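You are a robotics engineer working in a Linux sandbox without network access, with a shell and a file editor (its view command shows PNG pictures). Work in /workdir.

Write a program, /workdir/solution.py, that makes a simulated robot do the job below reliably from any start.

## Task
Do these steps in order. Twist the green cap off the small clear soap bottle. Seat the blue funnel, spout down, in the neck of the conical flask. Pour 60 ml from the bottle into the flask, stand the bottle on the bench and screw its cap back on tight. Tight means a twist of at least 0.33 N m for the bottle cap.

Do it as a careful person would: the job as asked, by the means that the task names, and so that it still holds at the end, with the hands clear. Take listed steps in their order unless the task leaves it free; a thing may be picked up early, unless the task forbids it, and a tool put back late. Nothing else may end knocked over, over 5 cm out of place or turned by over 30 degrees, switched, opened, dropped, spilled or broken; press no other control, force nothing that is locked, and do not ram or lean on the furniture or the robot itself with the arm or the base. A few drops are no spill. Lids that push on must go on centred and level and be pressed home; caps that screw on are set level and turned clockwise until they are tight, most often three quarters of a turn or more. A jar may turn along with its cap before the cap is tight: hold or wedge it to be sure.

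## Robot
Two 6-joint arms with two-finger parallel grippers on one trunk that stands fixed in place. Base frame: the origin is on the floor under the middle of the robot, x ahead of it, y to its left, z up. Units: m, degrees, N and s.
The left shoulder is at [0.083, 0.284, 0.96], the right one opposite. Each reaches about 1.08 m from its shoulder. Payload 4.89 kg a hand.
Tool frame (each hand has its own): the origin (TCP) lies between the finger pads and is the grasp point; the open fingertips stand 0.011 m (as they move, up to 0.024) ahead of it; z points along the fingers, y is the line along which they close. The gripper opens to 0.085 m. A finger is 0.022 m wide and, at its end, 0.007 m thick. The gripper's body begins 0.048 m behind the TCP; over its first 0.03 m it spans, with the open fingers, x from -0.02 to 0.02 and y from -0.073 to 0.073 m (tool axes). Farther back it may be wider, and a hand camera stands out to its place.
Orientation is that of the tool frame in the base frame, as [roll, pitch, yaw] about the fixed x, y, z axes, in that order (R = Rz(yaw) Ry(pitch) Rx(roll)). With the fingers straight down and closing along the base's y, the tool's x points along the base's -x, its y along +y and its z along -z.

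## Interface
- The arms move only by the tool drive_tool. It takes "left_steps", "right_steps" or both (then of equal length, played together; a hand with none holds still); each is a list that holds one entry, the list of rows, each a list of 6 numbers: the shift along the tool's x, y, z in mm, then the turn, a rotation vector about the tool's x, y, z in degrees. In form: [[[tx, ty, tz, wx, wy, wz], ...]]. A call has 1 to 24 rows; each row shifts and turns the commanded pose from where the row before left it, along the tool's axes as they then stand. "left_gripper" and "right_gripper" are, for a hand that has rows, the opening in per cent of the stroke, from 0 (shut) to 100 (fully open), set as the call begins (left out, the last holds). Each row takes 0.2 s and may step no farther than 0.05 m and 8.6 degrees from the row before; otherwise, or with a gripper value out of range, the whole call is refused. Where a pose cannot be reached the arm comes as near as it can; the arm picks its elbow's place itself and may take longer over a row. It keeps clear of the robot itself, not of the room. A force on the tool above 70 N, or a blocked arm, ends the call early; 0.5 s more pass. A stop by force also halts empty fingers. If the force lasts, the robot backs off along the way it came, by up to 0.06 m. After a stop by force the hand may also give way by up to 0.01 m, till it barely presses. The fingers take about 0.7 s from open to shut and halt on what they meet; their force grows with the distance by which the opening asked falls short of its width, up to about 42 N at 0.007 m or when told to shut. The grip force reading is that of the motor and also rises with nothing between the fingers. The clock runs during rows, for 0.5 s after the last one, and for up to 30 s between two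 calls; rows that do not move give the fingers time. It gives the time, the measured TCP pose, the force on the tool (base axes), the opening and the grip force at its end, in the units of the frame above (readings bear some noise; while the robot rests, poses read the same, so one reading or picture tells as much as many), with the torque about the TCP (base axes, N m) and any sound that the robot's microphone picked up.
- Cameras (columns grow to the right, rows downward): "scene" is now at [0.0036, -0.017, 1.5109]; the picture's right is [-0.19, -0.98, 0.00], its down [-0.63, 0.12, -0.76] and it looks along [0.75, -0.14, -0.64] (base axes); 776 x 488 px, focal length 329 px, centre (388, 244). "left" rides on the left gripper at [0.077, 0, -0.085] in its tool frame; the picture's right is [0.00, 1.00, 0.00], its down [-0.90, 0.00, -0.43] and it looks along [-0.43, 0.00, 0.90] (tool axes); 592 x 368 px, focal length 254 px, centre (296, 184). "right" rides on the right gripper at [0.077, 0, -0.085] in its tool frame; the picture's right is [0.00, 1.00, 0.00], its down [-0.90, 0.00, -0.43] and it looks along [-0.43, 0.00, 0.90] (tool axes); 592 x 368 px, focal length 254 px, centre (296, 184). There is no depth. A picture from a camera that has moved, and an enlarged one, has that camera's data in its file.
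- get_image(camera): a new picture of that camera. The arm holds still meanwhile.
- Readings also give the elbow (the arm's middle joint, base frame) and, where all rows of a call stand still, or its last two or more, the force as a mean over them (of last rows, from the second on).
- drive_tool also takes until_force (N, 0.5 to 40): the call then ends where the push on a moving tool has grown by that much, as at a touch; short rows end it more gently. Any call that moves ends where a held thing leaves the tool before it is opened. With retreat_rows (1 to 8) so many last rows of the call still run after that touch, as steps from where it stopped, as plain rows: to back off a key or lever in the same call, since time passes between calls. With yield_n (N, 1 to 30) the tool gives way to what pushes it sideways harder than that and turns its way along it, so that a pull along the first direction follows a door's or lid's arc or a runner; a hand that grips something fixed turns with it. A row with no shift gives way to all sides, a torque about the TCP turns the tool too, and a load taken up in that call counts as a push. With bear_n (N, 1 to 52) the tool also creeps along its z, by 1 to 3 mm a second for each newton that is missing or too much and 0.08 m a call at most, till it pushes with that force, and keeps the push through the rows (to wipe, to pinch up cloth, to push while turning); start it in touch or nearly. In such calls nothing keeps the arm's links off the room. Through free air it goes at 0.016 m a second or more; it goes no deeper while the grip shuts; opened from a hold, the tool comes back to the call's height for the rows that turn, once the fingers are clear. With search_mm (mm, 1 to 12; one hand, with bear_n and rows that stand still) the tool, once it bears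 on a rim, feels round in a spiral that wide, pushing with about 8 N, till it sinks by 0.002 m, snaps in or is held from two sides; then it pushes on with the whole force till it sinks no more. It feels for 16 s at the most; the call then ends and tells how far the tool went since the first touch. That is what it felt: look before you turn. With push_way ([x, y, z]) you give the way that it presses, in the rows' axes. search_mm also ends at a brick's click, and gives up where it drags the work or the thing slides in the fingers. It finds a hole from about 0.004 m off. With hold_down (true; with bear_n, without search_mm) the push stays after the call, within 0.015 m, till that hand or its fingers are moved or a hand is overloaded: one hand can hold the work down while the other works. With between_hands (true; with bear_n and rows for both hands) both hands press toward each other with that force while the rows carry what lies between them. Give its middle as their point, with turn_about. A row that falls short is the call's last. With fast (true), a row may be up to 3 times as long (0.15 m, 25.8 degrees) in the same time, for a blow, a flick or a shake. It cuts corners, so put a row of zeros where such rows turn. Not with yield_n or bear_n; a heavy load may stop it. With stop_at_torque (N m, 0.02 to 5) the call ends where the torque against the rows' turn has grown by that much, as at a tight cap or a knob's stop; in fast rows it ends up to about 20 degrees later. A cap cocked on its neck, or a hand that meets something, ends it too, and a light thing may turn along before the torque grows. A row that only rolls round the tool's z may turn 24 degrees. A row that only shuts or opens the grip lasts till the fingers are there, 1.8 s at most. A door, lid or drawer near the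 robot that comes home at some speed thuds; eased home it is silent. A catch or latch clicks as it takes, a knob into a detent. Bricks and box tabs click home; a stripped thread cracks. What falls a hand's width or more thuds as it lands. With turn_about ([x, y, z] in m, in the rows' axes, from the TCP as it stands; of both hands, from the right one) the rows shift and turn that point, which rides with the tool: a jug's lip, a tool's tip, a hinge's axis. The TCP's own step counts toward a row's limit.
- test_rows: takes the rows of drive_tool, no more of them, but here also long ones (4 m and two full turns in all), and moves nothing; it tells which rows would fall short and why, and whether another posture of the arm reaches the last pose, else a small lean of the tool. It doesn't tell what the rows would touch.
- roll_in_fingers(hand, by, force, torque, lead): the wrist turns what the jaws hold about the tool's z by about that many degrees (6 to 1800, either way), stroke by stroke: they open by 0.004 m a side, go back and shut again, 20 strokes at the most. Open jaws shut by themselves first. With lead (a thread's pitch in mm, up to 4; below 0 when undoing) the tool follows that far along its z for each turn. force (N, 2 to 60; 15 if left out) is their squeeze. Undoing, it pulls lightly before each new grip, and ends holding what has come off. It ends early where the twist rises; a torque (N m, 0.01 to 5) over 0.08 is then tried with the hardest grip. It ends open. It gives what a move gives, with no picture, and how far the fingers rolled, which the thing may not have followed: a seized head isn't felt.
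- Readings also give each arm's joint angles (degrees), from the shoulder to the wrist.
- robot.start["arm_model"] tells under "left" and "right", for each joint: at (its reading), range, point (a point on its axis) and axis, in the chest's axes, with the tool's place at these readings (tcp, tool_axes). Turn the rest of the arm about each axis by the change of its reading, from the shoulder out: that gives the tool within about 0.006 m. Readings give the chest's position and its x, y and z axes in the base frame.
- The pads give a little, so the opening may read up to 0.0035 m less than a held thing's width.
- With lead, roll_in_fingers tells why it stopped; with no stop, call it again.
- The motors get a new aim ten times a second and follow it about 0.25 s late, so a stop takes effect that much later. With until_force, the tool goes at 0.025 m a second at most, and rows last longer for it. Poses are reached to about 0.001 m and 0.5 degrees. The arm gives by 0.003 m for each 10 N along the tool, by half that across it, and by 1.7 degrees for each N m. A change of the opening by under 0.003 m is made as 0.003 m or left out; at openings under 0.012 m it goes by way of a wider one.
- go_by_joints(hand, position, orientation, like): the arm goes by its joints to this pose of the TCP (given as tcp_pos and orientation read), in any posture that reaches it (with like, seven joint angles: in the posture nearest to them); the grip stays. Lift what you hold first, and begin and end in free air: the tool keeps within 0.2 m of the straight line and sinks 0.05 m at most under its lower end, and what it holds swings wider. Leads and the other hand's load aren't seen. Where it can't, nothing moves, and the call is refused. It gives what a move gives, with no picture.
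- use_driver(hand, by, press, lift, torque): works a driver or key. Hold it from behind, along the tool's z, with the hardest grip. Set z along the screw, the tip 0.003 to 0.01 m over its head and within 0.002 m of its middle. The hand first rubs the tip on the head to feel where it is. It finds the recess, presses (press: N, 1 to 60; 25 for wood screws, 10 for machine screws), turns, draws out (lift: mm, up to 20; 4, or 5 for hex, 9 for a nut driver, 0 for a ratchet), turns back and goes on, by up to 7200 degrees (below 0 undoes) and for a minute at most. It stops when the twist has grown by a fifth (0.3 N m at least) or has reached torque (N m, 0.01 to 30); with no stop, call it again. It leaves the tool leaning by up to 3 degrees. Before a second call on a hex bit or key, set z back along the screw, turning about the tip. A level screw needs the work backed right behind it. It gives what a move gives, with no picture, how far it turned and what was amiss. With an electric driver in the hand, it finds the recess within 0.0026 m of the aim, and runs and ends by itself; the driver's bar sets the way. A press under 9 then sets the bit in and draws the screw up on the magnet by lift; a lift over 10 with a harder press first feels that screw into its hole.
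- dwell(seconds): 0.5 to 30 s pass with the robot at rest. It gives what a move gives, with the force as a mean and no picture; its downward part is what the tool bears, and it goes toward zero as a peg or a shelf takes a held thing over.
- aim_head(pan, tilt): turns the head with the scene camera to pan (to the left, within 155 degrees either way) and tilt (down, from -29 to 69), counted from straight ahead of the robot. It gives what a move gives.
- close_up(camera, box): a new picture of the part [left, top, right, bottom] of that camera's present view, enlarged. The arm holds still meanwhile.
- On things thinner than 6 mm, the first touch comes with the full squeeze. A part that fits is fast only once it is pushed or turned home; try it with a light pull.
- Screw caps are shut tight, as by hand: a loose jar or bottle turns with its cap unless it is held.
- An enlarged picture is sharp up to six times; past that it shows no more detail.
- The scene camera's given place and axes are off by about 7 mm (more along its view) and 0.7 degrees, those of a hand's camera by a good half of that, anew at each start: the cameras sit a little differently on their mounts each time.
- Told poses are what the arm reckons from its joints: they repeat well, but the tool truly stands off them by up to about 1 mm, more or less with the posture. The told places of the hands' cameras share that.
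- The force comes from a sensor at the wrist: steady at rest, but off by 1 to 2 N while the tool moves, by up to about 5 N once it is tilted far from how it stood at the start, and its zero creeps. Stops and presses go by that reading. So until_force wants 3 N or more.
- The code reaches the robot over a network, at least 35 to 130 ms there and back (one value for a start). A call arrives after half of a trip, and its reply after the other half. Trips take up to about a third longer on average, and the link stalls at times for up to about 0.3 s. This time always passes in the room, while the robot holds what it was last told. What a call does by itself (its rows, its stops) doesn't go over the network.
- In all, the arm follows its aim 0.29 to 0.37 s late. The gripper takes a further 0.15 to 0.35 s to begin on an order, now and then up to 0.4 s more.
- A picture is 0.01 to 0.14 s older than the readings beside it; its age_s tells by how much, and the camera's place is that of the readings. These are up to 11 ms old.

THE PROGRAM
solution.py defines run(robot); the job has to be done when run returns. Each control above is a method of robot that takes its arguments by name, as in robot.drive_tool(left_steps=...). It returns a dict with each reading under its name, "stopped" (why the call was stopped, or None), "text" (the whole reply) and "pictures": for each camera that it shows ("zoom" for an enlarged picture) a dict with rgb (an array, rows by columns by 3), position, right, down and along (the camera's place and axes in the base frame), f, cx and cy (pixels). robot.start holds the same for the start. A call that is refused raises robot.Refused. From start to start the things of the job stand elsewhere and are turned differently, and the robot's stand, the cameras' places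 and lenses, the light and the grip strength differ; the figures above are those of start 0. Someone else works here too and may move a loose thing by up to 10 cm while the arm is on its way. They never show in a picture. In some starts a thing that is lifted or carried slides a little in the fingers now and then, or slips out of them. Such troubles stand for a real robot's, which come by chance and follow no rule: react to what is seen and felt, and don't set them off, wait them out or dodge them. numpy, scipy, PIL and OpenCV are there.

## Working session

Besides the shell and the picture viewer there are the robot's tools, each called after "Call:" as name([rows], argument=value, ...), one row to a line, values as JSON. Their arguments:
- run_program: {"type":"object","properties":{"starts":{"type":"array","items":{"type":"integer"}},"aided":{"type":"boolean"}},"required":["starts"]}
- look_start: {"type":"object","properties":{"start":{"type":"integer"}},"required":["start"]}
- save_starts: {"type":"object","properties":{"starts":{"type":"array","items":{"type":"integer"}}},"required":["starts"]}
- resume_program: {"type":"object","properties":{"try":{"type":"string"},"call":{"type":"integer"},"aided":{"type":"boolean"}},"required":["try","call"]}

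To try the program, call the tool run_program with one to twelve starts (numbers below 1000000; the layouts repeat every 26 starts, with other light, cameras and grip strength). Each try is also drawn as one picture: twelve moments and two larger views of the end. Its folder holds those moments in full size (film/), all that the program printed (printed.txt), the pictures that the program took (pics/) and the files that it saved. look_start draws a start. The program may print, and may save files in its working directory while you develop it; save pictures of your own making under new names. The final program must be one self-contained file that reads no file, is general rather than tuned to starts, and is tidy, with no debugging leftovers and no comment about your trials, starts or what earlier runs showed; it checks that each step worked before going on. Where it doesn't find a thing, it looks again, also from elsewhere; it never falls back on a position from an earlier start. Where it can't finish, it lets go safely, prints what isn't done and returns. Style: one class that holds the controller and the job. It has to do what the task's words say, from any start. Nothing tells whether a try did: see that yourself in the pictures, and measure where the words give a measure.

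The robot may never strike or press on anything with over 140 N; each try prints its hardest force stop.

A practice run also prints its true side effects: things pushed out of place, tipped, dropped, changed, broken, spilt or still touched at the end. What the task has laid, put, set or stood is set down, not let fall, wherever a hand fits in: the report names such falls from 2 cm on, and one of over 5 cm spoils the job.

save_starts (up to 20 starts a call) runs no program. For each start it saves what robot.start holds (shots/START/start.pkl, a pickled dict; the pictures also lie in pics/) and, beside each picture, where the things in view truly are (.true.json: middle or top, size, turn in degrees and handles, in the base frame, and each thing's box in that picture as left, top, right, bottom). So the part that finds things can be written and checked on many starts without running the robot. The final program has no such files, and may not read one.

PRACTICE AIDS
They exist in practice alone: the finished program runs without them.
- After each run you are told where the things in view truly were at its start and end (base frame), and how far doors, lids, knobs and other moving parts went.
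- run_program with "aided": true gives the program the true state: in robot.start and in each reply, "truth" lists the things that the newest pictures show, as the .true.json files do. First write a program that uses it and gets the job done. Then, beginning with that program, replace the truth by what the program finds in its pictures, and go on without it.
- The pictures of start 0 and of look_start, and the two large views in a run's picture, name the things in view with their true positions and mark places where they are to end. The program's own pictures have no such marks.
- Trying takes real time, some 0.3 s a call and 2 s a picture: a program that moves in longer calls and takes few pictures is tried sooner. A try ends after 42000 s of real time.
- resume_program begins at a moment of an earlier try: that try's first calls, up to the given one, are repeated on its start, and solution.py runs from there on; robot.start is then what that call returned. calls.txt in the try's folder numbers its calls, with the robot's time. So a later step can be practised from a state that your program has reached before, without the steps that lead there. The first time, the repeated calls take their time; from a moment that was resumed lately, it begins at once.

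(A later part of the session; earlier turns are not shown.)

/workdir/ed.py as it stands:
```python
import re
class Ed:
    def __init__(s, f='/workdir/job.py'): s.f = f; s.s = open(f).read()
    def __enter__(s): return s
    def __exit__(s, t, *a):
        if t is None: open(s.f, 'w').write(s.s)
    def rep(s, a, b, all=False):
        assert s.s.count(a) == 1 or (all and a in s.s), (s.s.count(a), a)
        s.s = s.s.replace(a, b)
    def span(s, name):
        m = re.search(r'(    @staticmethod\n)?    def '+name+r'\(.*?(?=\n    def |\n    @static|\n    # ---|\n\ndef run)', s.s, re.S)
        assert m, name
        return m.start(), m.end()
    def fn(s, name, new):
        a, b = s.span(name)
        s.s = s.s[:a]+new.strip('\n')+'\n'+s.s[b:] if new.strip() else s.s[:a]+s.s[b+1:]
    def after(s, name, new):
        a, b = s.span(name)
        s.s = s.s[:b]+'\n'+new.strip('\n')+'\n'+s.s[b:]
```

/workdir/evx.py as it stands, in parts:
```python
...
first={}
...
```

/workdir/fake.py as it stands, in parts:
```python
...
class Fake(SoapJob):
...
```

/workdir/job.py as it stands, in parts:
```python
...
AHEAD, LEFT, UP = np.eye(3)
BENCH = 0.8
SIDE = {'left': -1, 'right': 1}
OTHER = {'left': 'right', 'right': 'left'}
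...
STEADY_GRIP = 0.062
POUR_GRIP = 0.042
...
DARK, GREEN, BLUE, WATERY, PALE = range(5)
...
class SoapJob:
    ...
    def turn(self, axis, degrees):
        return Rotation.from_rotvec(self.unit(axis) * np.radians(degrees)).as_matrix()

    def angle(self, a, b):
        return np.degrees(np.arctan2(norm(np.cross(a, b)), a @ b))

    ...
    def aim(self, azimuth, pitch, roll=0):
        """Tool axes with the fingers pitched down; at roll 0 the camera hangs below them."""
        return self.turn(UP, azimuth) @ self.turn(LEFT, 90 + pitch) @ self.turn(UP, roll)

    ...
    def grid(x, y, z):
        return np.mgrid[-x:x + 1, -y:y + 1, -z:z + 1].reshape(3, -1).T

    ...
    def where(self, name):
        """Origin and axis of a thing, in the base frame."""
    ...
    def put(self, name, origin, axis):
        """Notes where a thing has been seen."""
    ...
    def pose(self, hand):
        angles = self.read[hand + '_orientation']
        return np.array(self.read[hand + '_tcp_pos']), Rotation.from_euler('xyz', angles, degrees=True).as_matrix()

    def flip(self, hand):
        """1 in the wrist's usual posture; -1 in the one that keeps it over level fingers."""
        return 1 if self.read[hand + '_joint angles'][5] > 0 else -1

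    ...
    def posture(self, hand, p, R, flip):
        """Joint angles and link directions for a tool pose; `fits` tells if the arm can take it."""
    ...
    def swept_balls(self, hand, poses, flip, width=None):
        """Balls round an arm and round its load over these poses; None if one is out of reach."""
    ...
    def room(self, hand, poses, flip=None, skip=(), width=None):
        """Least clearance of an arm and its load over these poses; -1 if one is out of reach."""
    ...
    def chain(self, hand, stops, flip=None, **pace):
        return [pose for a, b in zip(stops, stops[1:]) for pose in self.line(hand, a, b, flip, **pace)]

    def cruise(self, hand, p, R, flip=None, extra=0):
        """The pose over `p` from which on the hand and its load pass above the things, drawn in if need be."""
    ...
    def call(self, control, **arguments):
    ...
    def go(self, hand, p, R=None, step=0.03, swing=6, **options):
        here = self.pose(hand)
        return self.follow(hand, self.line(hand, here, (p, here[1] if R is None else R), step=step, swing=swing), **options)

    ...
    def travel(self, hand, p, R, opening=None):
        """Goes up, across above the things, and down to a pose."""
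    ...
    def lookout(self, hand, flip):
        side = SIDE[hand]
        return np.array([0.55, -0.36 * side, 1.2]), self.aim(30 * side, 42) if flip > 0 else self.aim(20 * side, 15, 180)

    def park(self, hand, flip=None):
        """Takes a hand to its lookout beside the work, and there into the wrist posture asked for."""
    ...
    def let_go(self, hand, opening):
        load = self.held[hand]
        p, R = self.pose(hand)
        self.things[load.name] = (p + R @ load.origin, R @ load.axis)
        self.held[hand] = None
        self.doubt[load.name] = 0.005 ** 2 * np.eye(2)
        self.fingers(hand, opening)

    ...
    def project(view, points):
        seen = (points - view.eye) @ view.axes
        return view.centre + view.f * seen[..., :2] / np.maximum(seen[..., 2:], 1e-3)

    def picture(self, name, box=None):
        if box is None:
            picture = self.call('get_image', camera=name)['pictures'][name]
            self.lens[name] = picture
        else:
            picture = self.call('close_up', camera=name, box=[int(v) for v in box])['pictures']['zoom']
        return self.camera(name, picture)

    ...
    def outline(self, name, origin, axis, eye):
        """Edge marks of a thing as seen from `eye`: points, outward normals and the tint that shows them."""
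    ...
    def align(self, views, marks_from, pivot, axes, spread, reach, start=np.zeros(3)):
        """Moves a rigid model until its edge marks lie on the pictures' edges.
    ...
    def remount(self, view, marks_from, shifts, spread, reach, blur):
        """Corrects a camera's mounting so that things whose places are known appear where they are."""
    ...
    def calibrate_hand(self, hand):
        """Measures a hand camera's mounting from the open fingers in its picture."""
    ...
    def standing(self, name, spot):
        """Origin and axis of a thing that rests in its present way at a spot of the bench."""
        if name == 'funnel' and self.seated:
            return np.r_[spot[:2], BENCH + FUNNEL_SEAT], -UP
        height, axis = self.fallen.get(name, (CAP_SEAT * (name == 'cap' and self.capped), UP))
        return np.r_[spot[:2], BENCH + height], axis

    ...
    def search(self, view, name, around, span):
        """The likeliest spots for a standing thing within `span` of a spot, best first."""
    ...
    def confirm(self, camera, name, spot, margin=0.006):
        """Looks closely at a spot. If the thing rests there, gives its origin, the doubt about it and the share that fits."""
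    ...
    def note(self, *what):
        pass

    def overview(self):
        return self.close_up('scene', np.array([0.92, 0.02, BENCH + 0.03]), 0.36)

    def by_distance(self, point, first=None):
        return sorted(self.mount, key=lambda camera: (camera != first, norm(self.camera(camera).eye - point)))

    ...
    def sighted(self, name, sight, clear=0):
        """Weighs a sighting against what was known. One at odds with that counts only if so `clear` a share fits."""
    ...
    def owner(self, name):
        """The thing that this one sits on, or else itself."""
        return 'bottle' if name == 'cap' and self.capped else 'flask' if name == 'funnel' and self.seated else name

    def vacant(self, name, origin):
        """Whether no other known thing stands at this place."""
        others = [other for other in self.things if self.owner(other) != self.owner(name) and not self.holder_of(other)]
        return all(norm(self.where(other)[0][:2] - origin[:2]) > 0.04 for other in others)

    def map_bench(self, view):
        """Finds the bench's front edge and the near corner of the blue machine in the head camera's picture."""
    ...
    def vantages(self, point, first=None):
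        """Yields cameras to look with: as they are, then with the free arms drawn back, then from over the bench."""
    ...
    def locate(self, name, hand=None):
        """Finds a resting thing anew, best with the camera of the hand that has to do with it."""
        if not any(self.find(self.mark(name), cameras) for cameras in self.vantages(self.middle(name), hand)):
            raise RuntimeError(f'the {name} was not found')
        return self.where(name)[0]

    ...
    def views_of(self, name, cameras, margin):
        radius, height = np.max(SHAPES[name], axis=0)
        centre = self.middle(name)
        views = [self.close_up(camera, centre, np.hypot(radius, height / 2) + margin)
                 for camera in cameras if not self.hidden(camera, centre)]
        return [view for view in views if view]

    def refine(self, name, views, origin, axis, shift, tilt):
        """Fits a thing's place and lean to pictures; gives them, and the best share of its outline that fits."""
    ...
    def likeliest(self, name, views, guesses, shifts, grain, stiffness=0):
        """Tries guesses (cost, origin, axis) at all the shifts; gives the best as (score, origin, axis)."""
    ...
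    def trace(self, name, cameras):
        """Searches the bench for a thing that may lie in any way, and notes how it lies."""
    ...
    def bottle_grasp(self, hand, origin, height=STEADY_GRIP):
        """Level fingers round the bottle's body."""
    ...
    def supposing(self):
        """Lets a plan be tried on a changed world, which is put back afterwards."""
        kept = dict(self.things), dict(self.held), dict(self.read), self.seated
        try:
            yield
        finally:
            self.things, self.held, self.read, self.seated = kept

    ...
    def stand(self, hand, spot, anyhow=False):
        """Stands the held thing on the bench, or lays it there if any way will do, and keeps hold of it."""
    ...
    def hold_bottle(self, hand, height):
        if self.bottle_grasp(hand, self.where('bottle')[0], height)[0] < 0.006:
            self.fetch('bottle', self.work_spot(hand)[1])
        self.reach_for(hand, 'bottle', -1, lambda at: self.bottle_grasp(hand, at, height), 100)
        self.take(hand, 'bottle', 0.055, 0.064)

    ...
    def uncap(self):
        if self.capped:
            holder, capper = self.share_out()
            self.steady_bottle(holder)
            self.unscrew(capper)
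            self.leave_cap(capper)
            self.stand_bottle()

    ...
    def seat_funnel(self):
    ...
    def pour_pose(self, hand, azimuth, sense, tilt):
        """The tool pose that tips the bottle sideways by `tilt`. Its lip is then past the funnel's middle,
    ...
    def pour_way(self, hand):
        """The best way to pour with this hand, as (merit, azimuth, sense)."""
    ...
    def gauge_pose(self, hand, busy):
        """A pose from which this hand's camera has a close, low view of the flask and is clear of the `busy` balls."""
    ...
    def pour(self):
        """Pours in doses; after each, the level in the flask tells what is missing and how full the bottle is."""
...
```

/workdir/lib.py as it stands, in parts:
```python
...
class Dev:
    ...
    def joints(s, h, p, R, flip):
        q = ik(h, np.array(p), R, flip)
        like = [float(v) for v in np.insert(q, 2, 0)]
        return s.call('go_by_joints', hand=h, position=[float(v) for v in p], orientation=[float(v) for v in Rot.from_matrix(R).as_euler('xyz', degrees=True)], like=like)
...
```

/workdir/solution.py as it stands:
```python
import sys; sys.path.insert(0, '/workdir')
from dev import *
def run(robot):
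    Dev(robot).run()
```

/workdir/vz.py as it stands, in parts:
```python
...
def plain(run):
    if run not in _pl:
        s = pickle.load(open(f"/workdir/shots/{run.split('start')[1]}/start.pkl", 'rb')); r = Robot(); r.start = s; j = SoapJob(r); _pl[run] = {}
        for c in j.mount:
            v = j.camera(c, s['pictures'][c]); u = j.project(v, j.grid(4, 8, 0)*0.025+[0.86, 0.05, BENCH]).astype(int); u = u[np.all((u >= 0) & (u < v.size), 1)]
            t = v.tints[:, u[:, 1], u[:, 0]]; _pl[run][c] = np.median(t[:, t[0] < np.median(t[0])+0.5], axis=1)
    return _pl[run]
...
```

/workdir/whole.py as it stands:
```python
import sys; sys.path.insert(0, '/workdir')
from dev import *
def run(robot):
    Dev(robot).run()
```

```bash
cd /workdir; cat > t.py <<'E'
from ed import Ed
with Ed() as e:
    e.rep("        self.content = 250\n","        self.content = 250\n        self.letdowns = dict.fromkeys(SIDE, 0)\n")
    e.rep("""        fits = np.all((joints >= low + spare) & (joints <= top - spare)) and abs(joints[5]) > 12
""","""        fits = np.all((joints >= low + spare) & (joints <= top - spare)) and abs(joints[5]) > 12 and norm(wrist[:2]) > 0.24
""")
    e.fn('check_loads','''
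    def check_loads(self, stopped):
        """Raises if a load has left its hand, or has slid until the fingers caught it at a slimmer part."""
        for hand, load in self.held.items():
            gone = 'left the tool' in stopped and f'({hand} hand)' in stopped
            if load and (gone or self.read[hand + '_width'] < load.width - 0.004):
                width = self.call('dwell', seconds=1)[hand + '_width']
                if width > 0.02:
                    load.width = width
                    self.examine(hand)
                    raise RuntimeError(f'the {load.name} slid in the {hand} hand')
                self.things[load.name] = self.where(load.name)
                self.held[hand] = None
                self.astray.add(load.name)
                raise RuntimeError(f'the {load.name} slipped out of the {hand} hand')
''')
    e.rep("""        here, goal = self.pose(hand), (p, R)
        pace =""","""        here, goal = self.pose(hand), (p, R)
        if opening is None and norm(here[0] - p) < 0.005 and np.trace(here[1].T @ R) > 2.998:
            return
        pace =""")
    e.after('travel','''
    def lift(self, hand):
        """Lifts the load above the other things and looks how it hangs."""
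        self.travel(hand, *self.cruise(hand, *self.pose(hand)))
        self.examine(hand)
''')
    e.rep("""        p, R = self.lookout(hand, self.flip(hand))
        at, turned = self.pose(hand)
        if norm(at - p) > 0.01 or np.trace(turned.T @ R) < 2.99:
            self.travel(hand, p, R)
""","""        self.travel(hand, *self.lookout(hand, self.flip(hand)))
""")
    e.after('park','''
    def lean_in(self, hand):
        """Takes a hand from its lookout to over the middle of the bench."""
        p, R = self.lookout(hand, self.flip(hand))
        self.travel(hand, p + [0.12, 0.28 * SIDE[hand], 0], self.turn(UP, -25 * SIDE[hand]) @ R)
''')
    e.rep("""            p, R = self.pose(hand)
            self.travel(hand, p + [0.12, 0.28 * SIDE[hand], 0], self.turn(UP, -25 * SIDE[hand]) @ R)
            yield [hand]""","""            self.lean_in(hand)
            yield [hand]""")
    e.rep("""        shift, _, (share,) = self.align([view], lambda eye: self.outline(name, origin, axis, eye), origin, np.eye(3),
                                        [0.02, 0.02, 0.001, 0, 0, 0], 0.003, start)
""","""        lean = 3 * (name == 'funnel' and self.seated)
        shift, _, (share,) = self.align([view], lambda eye: self.outline(name, origin, axis, eye), centre, np.eye(3),
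                                        [0.02, 0.02, 0.001, lean, lean, 0], 0.003 + 0.001 * lean, start)
""")
    e.fn('find','''
    def find(self, name, cameras):
        """Finds a resting thing from where the cameras are now: at its last place, else anywhere."""
        known = self.owner(name) in self.things
        around = self.where(name)[0] if known else MIDDLE
        if known and any(self.sighted(mark, self.confirm(camera, mark, around, 0.009), 0.7)
                         for camera in cameras for mark in self.marks(name)):
            return True
        for camera in cameras:
            view = self.overview() if camera == 'scene' else self.picture(camera)
            for mark in self.marks(name):
                for spot in self.search(view, mark, around, (0.15, 0.15) if known else (0.3, 0.48)):
                    if self.vacant(mark, spot) and self.sighted(mark, self.confirm(camera, mark, spot)):
                        return True
        return False
''')
    e.rep("BENCH = 0.8\n","BENCH = 0.8\nMIDDLE = np.array([0.9, 0, BENCH])\n")
    e.fn('mark','''
    def marks(self, name):
        """The things that show where this one is, the best first."""
        if name == 'bottle' and self.capped:
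            return ['cap']
        return ['flask', 'funnel'] if name == 'flask' and self.seated else [name]
''')
    e.rep("self.find(self.mark(name), cameras) for","self.find(name, cameras) for")
    e.rep("self.find(self.mark(name), [c for","self.find(name, [c for")
    e.rep("(name, self.mark(name), 'arm')","(name, *self.marks(name), 'arm')")
    e.fn('survey','''
    def take_tint(self, camera):
        """Notes how blue the bare bench looks to a camera."""
        view = self.picture(camera)
        pixels = self.project(view, MIDDLE + self.grid(4, 8, 0) * 0.025).astype(int)
        tints = view.tints[:, *pixels[np.all((pixels >= 0) & (pixels < view.size), axis=1)].T[::-1]]
        self.plain[camera] = np.median(tints[WATERY, tints[DARK] < np.median(tints[DARK]) + 0.5])

    def survey(self):
        """Calibrates the cameras and finds the things, the bench's edge and the machine."""
        self.call('aim_head', pan=0, tilt=38)
        for hand in SIDE:
            self.go(hand, *self.lookout(hand, 1), step=0.04, swing=7, opening=100)
        self.call('dwell', seconds=0.5)
        for camera in self.mount:
            self.take_tint(camera)
        for hand in SIDE:
            if not self.calibrate_hand(hand):
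                self.lean_in(hand)
                self.calibrate_hand(hand)
                self.park(hand)
        exact = {}
        for name in ('funnel', 'cap', 'flask'):
            if not self.find(name, ['scene']) and not any(self.find(name, cameras) for cameras in self.vantages(MIDDLE)):
                raise RuntimeError(f'the {name} was not found')
            for camera in sorted(SIDE, key=self.by_distance(self.where(name)[0]).index):
                sight = self.confirm(camera, name, self.where(name)[0], 0.036)
                if sight:
                    self.doubt.pop(self.owner(name))
                    self.sighted(name, sight)
                    exact[name] = sight.origin
                    break
        for hand in SIDE:
            self.park(hand)
        if not exact:
            raise RuntimeError('the hand cameras made nothing out')
        view = self.overview()

        def marks_from(eye):
            return [np.concatenate(part) for part in zip(*(self.outline(n, o, UP, eye) for n, o in exact.items()))]

        shifts = self.grid(26, 26, 0) * 0.0015 @ view.axes.T
        ok = self.remount(view, marks_from, shifts, [0.004, 0.004, 0.008, 0.45, 0.45, 0.45], 0.008, 2)
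        self.note('scene calibrated', ok, list(exact), self.plain)
        self.map_bench(self.picture('scene'))
''')
    e.fn('examine','''
    def examine(self, hand):
        """Measures how a thing lies in a hand, where it may have slid and swung between the pads."""
        load = self.held[hand]
        name, long_slide = load.name, load.name == 'bottle' and self.flip(hand) < 0
        views = self.views_of(name, self.mount, 0.04 if long_slide else 0.012)
        if not views:
            return False
        origin, axis = self.where(name)
        p, R = self.pose(hand)
        swings = [(abs(swing), self.turn(R[:, 1], swing)) for swing in range(-20, 21, 2)]
        guesses = [((0.012 if long_slide else 0.004) * swing, p + turned @ (origin - p), turned @ axis) for swing, turned in swings]
        shifts = self.grid(22, 0, 8) * 0.002 - (0.08 + load.origin[0]) * AHEAD if long_slide else self.grid(8, 0, 8) * 0.002
        best = self.likeliest(name, views, guesses, shifts @ R.T, 0.002, 7 if long_slide else 5)
        *found, share = self.refine(name, views, *best[1:], 0.002, 1.5)
        self.note('examine', name, (R.T @ (found[0] - origin)).round(4), round(self.angle(axis, found[1]), 1), round(best[0], 2))
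        if share > 0.4:
            self.put(name, *found)
        return share > 0.4
''')
    e.rep("scores = -cost - stiffness * norm(shifts, axis=1)","scores = -cost - stiffness * np.minimum(norm(shifts, axis=1), 0.014)")
    e.rep("""        name = self.held[hand].name
        upright =""","""        self.lift(hand)
        name = self.held[hand].name
        upright =""")
    e.rep("""            if norm(origin - spot) > 0.005:
                self.stand(holder, spot)
""","""            if norm(origin - spot) > 0.005:
                self.stand(holder, spot)
                self.release(holder, leave=False)
                self.hold_bottle(holder, STEADY_GRIP)
""")
    e.fn('release','''
    def release(self, hand, leave=True):
        """Lets go of a thing that stands on the bench."""
        name = self.held[hand].name
        self.let_go(hand, 100)
        self.things[name] = self.standing(name, self.where(name)[0])
        if leave:
            self.park(hand)
''')
    e.rep("abs(found[0][2] - origin[2]) > 0.006","abs(found[0][2] - origin[2]) > 0.01")
    e.rep("bear_n=8, search_mm=6","bear_n=8, search_mm=8")
    e.fn('pouring_merit','''
    def pouring_merit(self, hand):
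        R = self.aim(0, 7, 180)
        with self.supposing():
            self.held[hand] = SimpleNamespace(name='bottle', origin=(0.006 - POUR_GRIP * R[2, 2]) * UP - POUR_GRIP * R[2, 0] * AHEAD, axis=R[2])
            return self.pour_way(hand)[0]
'''.replace("(0.006 - POUR_GRIP * R[2, 2]) * UP - POUR_GRIP * R[2, 0] * AHEAD","0.006 * UP - POUR_GRIP * axis").replace("R = self.aim(0, 7, 180)","axis = self.aim(0, 7, 180).T @ UP").replace("axis=R[2]","axis=axis"))
    e.fn('get_ready_to_pour','''
    def check_pour_grip(self, hand):
        if -self.held[hand].origin[0] > POUR_GRIP + 0.022:
            raise RuntimeError('the bottle has slid too far in the fingers')

    def get_ready_to_pour(self):
        """Brings the bottle upright beside the funnel and a camera to the flask. Gives the hand and its way to pour."""
        origin = self.locate('bottle')
        self.locate('flask')
        pourer = max(SIDE, key=lambda hand: 3 * self.pouring_merit(hand) - 0.15 * self.letdowns[hand]
                     + max(self.bottle_grasp(hand, origin, POUR_GRIP)[0], -0.02))
        watcher = OTHER[pourer]
        self.park(watcher, 1)
        self.hold_bottle(pourer, POUR_GRIP)
        self.lift(pourer)
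        self.check_pour_grip(pourer)
        for _ in range(4):
            flask = self.locate('flask')
            _, azimuth, sense = self.pour_way(pourer)
            if azimuth is None:
                self.letdowns[pourer] += 1
                raise RuntimeError('no room to pour')
            poses = [self.pour_pose(pourer, azimuth, sense, tilt) for tilt in (0, 25, 50, 75, 100)]
            post = self.gauge_pose(watcher, self.swept_balls(pourer, poses, -1)[1])
            self.travel(pourer, *poses[0])
            self.travel(watcher, *post)
            if norm(self.locate('flask') - flask) < 0.012:
                self.travel(watcher, *post)
                return pourer, azimuth, sense
            self.park(watcher)
        raise RuntimeError('the flask does not stay put')
''')
    e.rep("""                return readings[-1]
        raise""","""                return readings[-1]
        self.letdowns[OTHER[camera]] += 1
        raise""")
    e.rep("""                self.examine(pourer)
                top, rows""","""                self.examine(pourer)
                self.check_pour_grip(pourer)
                top, rows""")
    e.rep("""                    raise RuntimeError('the bottle has slid too far in the fingers')
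                tip""","""                    raise RuntimeError('the bottle would touch the funnel')
                tip""")
E
python t.py; python --version; python evx.py bottle 0 8; python evx.py bottle 0.05 8
```

```text
Python 3.13.15
99 after [ 2.9  4.   5.4 53.7] before [ 1.5  2.1  5.6 52.9] tilt [0.8 1.8 4.9]
   020_start11:199 lr True before [53. -0. -2.] 0 after [54.  0.  3.] 1 tilt 64 turned 1 [0.58 0.59] 0.22
   020_start11:191 lr True before [52.  0. -2.] -0 after [46.  0.  0.] 0 tilt 61 turned 4 [0.58 0.77] 0.2
   019_start1:151 ls True before [-0. -1. -1.] -0 after [-10.  -1.   9.] 0 tilt 61 turned 3 [0.71 0.77] 0.28
   019_start1:182 ls True before [ 0.  0. -2.] -0 after [-11.   0.   6.] -1 tilt 73 turned 2 [0.57 0.69] 0.17
   020_start5:193 slr True before [1. 0. 1.] 0 after [-10.   1.   5.] -0 tilt 4 turned 1 [0.73 0.76 0.95] 0.36
   020_start5:38 slr True before [ 1. -0. -1.] 0 after [-9.  1.  2.] 2 tilt 0 turned 2 [0.66 0.75 0.87] 0.28
   019_start1:167 ls True before [ 0.  0. -2.] 0 after [-8.  1.  4.] -0 tilt 65 turned 1 [0.63 0.77] 0.27
   019_start1:159 ls True before [-0. -0. -1.] -0 after [-9. -0.  2.] 0 tilt 63 turned 1 [0.65 0.58] 0.22
99 after [ 3.2  4.4  9.2 51.8] before [ 50.3  50.9  51.9 102.8] tilt [0.8 2.  5.6]
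   019_start15:42 lrs True before [-35.  -1. -36.] 0 after [-37.   0. -36.] 1 tilt 0 turned 1 [0.69 0.41 0.63] 0.23
   020_start11:199 lr True before [103.  -0.  -8.] 0 after [52. -0. -1.] -0 tilt 64 turned 2 [0.57 0.69] 0.15
   020_start11:191 lr True before [102.  -0.  -8.] -0 after [50.  0.  5.] 0 tilt 61 turned 1 [0.56 0.65] 0.2
   020_start15:41 slr True before [-35.  -1. -36.] 0 after [-38.  -2. -31.] 4 tilt 0 turned 4 [0.57 0.54 0.43] 0.2
   020_start17:35 slr True before [-37.  -0. -34.] -0 after [-32.  -1. -33.] 2 tilt 1 turned 2 [0.6  0.26 0.4 ] 0.17
   020_start11:207 lr True before [102.  -0.  -8.] 0 after [-13.   1. -13.] 1 tilt 68 turned 1 [0.51 0.84] 0.15
   020_start5:193 slr True before [50.  0. -5.] 0 after [-11.   0.   7.] -0 tilt 4 turned 1 [0.73 0.75 0.95] 0.37
   019_start1:151 ls True before [50. -1. -7.] -0 after [-10.  -2.   7.] 0 tilt 61 turned 0 [0.68 0.68] 0.26
```

```bash
cd /workdir; cat > t.py <<'E'
from ed import Ed
with Ed() as e:
    e.rep("""        tints = view.tints[:, *pixels[np.all((pixels >= 0) & (pixels < view.size), axis=1)].T[::-1]]
""","""        columns, rows = pixels[np.all((pixels >= 0) & (pixels < view.size), axis=1)].T
        tints = view.tints[:, rows, columns]
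""")
E
python t.py; (python fake.py uncap,seat_funnel,pour,stand_bottle,recap "range(0,13)" | cut -c1-250 > tmp/f1.txt & python fake.py uncap,seat_funnel,pour,stand_bottle,recap "range(13,26)" | cut -c1-250 > tmp/f2.txt; wait); cat tmp/f1.txt tmp/f2.txt
```

```text
0 ['uncap 114s', 'seat_funnel 179s', 'pour 242s', 'stand_bottle 263s', 'recap 346s'] {'bottle': array([ 0.808, -0.26 ]), 'cap': array([ 0.808, -0.26 ])}  l:bottle l:bottle r:cap r:funnel l:funnel l:bottle l:bottle r:cap cpu 1.8
1 ['uncap 112s', 'seat_funnel 180s', 'pour 240s', 'stand_bottle 258s', 'recap 341s'] {'bottle': array([0.785, 0.04 ]), 'cap': array([0.785, 0.04 ])}  l:bottle l:bottle r:cap r:funnel l:funnel l:bottle l:bottle r:cap cpu 2.0
2 ['uncap 88s', 'seat_funnel 154s', 'pour 215s', 'stand_bottle 233s', 'recap 323s'] {'bottle': array([0.799, 0.24 ]), 'cap': array([0.799, 0.24 ])}  r:bottle l:cap r:funnel l:funnel l:bottle r:bottle l:cap cpu 2.5
3 ['uncap 114s', 'seat_funnel 180s', 'pour 240s', 'stand_bottle 258s', 'recap 348s'] {'bottle': array([ 0.834, -0.1  ]), 'cap': array([ 0.834, -0.1  ])}  l:bottle l:bottle r:cap r:funnel l:funnel r:bottle l:bottle r:cap cpu 3.3
4 ['uncap 87s', 'seat_funnel 153s', 'pour 217s', 'stand_bottle 237s', 'recap 324s'] {'bottle': array([0.76 , 0.123]), 'cap': array([0.76 , 0.123])}  r:bottle l:cap r:funnel l:funnel l:bottle r:bottle l:cap cpu 1.7
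5 ['uncap 113s', 'seat_funnel 179s', 'pour 244s', 'stand_bottle 265s', 'recap 345s'] {'bottle': array([0.782, 0.04 ]), 'cap': array([0.782, 0.04 ])}  l:bottle l:bottle r:cap r:funnel l:funnel l:bottle l:bottle r:cap cpu 1.9
6 ['uncap 113s', 'seat_funnel 180s', 'pour 244s', 'stand_bottle 265s', 'recap 347s'] {'bottle': array([ 0.816, -0.1  ]), 'cap': array([ 0.816, -0.1  ])}  l:bottle l:bottle r:cap r:funnel l:funnel l:bottle l:bottle r:cap cpu 2.1
7 ['uncap 89s', 'seat_funnel 155s', 'pour 216s', 'stand_bottle 233s', 'recap 323s'] {'bottle': array([0.704, 0.261]), 'cap': array([0.704, 0.261])}  r:bottle l:cap r:funnel l:funnel l:bottle r:bottle l:cap cpu 2.1
8 None FAIL pour no free way for the right arm  ['pour', 'get_ready_to_pour', 'travel']
9 ['uncap 111s', 'seat_funnel 178s', 'pour 245s', 'stand_bottle 268s', 'recap 348s'] {'bottle': array([ 0.718, -0.06 ]), 'cap': array([ 0.718, -0.06 ])}  l:bottle l:bottle r:cap r:funnel l:funnel l:bottle l:bottle r:cap cpu 1.9
10 ['uncap 113s', 'seat_funnel 179s', 'pour 242s', 'stand_bottle 264s', 'recap 346s'] {'bottle': array([ 0.724, -0.14 ]), 'cap': array([ 0.724, -0.14 ])}  l:bottle l:bottle r:cap r:funnel l:funnel l:bottle l:bottle r:cap cpu 2.2
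11 ['uncap 114s', 'seat_funnel 179s', 'pour 242s', 'stand_bottle 263s', 'recap 344s'] {'bottle': array([0.802, 0.   ]), 'cap': array([0.802, 0.   ])}  l:bottle l:bottle r:cap r:funnel l:funnel l:bottle l:bottle r:cap cpu 2.2
12 ['uncap 88s', 'seat_funnel 155s', 'pour 216s', 'stand_bottle 234s', 'recap 323s'] {'bottle': array([0.792, 0.211]), 'cap': array([0.792, 0.211])}  r:bottle l:cap r:funnel l:funnel l:bottle r:bottle l:cap cpu 2.0
bad 1
13 ['uncap 87s', 'seat_funnel 154s', 'pour 218s', 'stand_bottle 238s', 'recap 319s'] {'bottle': array([0.698, 0.033]), 'cap': array([0.698, 0.033])}  l:bottle r:cap r:funnel l:funnel l:bottle l:bottle r:cap cpu 1.8
14 ['uncap 89s', 'seat_funnel 152s', 'pour 213s', 'stand_bottle 230s', 'recap 320s'] {'bottle': array([0.683, 0.301]), 'cap': array([0.683, 0.301])}  r:bottle l:cap r:funnel l:funnel l:bottle r:bottle l:cap cpu 2.2
15 ['uncap 117s', 'seat_funnel 183s', 'pour 244s', 'stand_bottle 262s', 'recap 342s'] {'bottle': array([0.773, 0.06 ]), 'cap': array([0.773, 0.06 ])}  l:bottle l:bottle r:cap r:funnel l:funnel l:bottle l:bottle r:cap cpu 2.0
16 ['uncap 111s', 'seat_funnel 177s', 'pour 239s', 'stand_bottle 257s', 'recap 337s'] {'bottle': array([0.727, 0.12 ]), 'cap': array([0.727, 0.12 ])}  l:bottle l:bottle r:cap r:funnel l:funnel l:bottle l:bottle r:cap cpu 2.0
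17 ['uncap 120s', 'seat_funnel 185s', 'pour 246s', 'stand_bottle 264s', 'recap 354s'] {'bottle': array([ 0.834, -0.18 ]), 'cap': array([ 0.834, -0.18 ])}  l:bottle l:bottle r:cap r:funnel l:funnel r:bottle l:bottle r:cap cpu 2.5
18 ['uncap 112s', 'seat_funnel 178s', 'pour 238s', 'stand_bottle 256s', 'recap 345s'] {'bottle': array([0.745, 0.22 ]), 'cap': array([0.745, 0.22 ])}  r:bottle r:bottle l:cap r:funnel l:funnel l:bottle r:bottle l:cap cpu 2.8
19 ['uncap 110s', 'seat_funnel 177s', 'pour 237s', 'stand_bottle 254s', 'recap 377s'] {'bottle': array([0.718, 0.18 ]), 'cap': array([0.718, 0.18 ])}  l:bottle l:bottle r:cap r:funnel l:funnel l:bottle l:cap r:bottle l:cap cpu 3.1
20 ['uncap 111s', 'seat_funnel 176s', 'pour 242s', 'stand_bottle 263s', 'recap 344s'] {'bottle': array([0.74, 0.1 ]), 'cap': array([0.74, 0.1 ])}  l:bottle l:bottle r:cap r:funnel l:funnel l:bottle l:bottle r:cap cpu 2.0
21 ['uncap 87s', 'seat_funnel 157s', 'pour 217s', 'stand_bottle 235s', 'recap 322s'] {'bottle': array([0.743, 0.141]), 'cap': array([0.743, 0.141])}  r:bottle l:cap r:funnel l:funnel l:bottle r:bottle l:cap cpu 2.1
22 ['uncap 113s', 'seat_funnel 180s', 'pour 247s', 'stand_bottle 269s', 'recap 350s'] {'bottle': array([0.79, 0.02]), 'cap': array([0.79, 0.02])}  l:bottle l:bottle r:cap r:funnel l:funnel l:bottle l:bottle r:cap cpu 2.0
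23 ['uncap 113s', 'seat_funnel 176s', 'pour 237s', 'stand_bottle 255s', 'recap 344s'] {'bottle': array([0.634, 0.38 ]), 'cap': array([0.634, 0.38 ])}  r:bottle r:bottle l:cap r:funnel l:funnel l:bottle r:bottle l:cap cpu 2.3
24 ['uncap 110s', 'seat_funnel 174s', 'pour 236s', 'stand_bottle 255s', 'recap 335s'] {'bottle': array([0.742, 0.1  ]), 'cap': array([0.742, 0.1  ])}  l:bottle l:bottle r:cap r:funnel l:funnel l:bottle l:bottle r:cap cpu 2.1
25 ['uncap 111s', 'seat_funnel 178s', 'pour 243s', 'stand_bottle 265s', 'recap 345s'] {'bottle': array([0.73, 0.  ]), 'cap': array([0.73, 0.  ])}  l:bottle l:bottle r:cap r:funnel l:funnel l:bottle l:bottle r:cap cpu 2.2
bad 0
```

```bash
cd /workdir; python fake.py uncap,seat_funnel,pour "[8]" "[None]" v | tail -8 | cut -c1-220; cat > t.py <<'E'
from fake import *
f=Fake(8)
f.uncap(); f.seat_funnel()
ot=f.travel
def tr(h,p,R,o=None):
    try: ot(h,p,R,o)
    except RuntimeError:
        print(h,p,R[:,2],f.pose(OTHER[h]),f.things, f.posture(h,p,R,1).joints)
        here=f.pose(h)
        for extra in (0,0.06,0.12):
            a,b=f.cruise(h,*here,extra=extra),f.cruise(h,p,R,extra=extra)
            print(extra,[round(f.room(h,[q]),3) for q in f.chain(h,[here,a,b,(p,R)])])
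        raise
f.travel=tr
try: f.pour()
except RuntimeError as e: print(e)
E
python t.py
```

```text
left 11 [0.689 0.113 0.999] [  9.  19.   0. 108.  29. -73.  -2.] ['hold_bottle', 'reach_for', 'travel']
left 5 [0.689 0.113 0.851] [  9.  35.   0. 113.  50. -73.  -2.] ['hold_bottle', 'reach_for', 'go']
left 15 [0.752 0.083 0.843] [ 11.  41.   0. 100.  44. -75.  -2.] ['hold_bottle', 'reach_for', 'go']
left 2 [0.752 0.083 0.843] [ 11.  41.   0. 100.  44. -75.  -2.] ['take', 'take', 'fingers']
left 8 [0.752 0.083 1.017] [ 11.  26.   0.  94.  23. -75.  -2.] ['get_ready_to_pour', 'lift', 'travel']
left 9 [0.926 0.023 0.987] [ 17.  53.   0.  53.   8. -91.   0.] ['pour', 'get_ready_to_pour', 'travel']
8 None FAIL pour no free way for the right arm  ['pour', 'get_ready_to_pour', 'travel']
bad 1
right [ 0.953 -0.045  0.921] [ 0.097  0.7   -0.707] (array([0.926, 0.023, 0.987]), array([[ 0.117, -0.273,  0.955],
       [-0.033, -0.962, -0.271],
       [ 0.993, -0.   , -0.122]])) {'bottle': (array([0.757, 0.08 , 0.8  ]), array([0., 0., 1.])), 'funnel': (array([0.981, 0.158, 0.999]), array([ 0., -0., -1.])), 'flask': (array([0.981, 0.158, 0.8  ]), array([0., 0., 1.])), 'cap': (array([ 0.757, -0.08 ,  0.8  ]), array([0., 0., 1.]))} [  4.678  68.749   0.     27.658 108.68   46.356 -72.505]
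0 [np.float64(0.39), np.float64(0.36), np.float64(0.331), np.float64(0.303), np.float64(0.276), np.float64(0.252), np.float64(0.23), np.float64(0.205), np.float64(0.169), np.float64(0.133), np.float64(0.098), np.float64(0.065), np.float64(0.037), np.float64(0.017), np.float64(0.002), np.float64(0.016), np.float64(0.03)]
0.06 [np.float64(0.39), np.float64(0.359), np.float64(0.329), np.float64(0.3), np.float64(0.272), np.float64(0.246), np.float64(0.222), np.float64(0.201), np.float64(0.172), np.float64(0.138), np.float64(0.104), np.float64(0.073), np.float64(0.048), np.float64(0.032), np.float64(0.009), np.float64(0.003), np.float64(0.017), np.float64(0.03)]
0.12 [np.float64(0.39), np.float64(0.361), np.float64(0.332), np.float64(0.304), np.float64(0.277), np.float64(0.251), np.float64(0.227), np.float64(0.204), np.float64(0.185), np.float64(0.168), np.float64(0.139), np.float64(0.112), np.float64(0.088), np.float64(0.07), np.float64(0.05), np.float64(0.023), np.float64(0.003), np.float64(0.014), np.float64(0.03)]
no free way for the right arm
```

```bash
cd /workdir; cat > t.py <<'E'
from ed import Ed
with Ed() as e:
    e.rep("""            post = self.gauge_pose(watcher, self.swept_balls(pourer, poses, -1)[1])
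            self.travel(pourer, *poses[0])
""","""            self.travel(pourer, *poses[0])
            post = self.gauge_pose(watcher, self.swept_balls(pourer, poses, -1)[1])
""")
E
python t.py; (python fake.py uncap,seat_funnel,pour,stand_bottle,recap "range(0,13)" "[None,0,1,2]" | grep -v "uncap.*recap" | cut -c1-250 > tmp/f1.txt & python fake.py uncap,seat_funnel,pour,stand_bottle,recap "range(13,26)" "[None,0,1,2]" | grep -v "uncap.*recap" | cut -c1-250 > tmp/f2.txt; wait); cat tmp/f1.txt tmp/f2.txt; cp whole.py solution.py
```

```text
bad 0
24 1 FAIL seat_funnel no room for the right hand at the flask (np.str_('flask'), array([1.064, 0.033, 0.8  ])) ['seat_funnel', 'lower_funnel', 'move_flask', 'fetch']
bad 1
```

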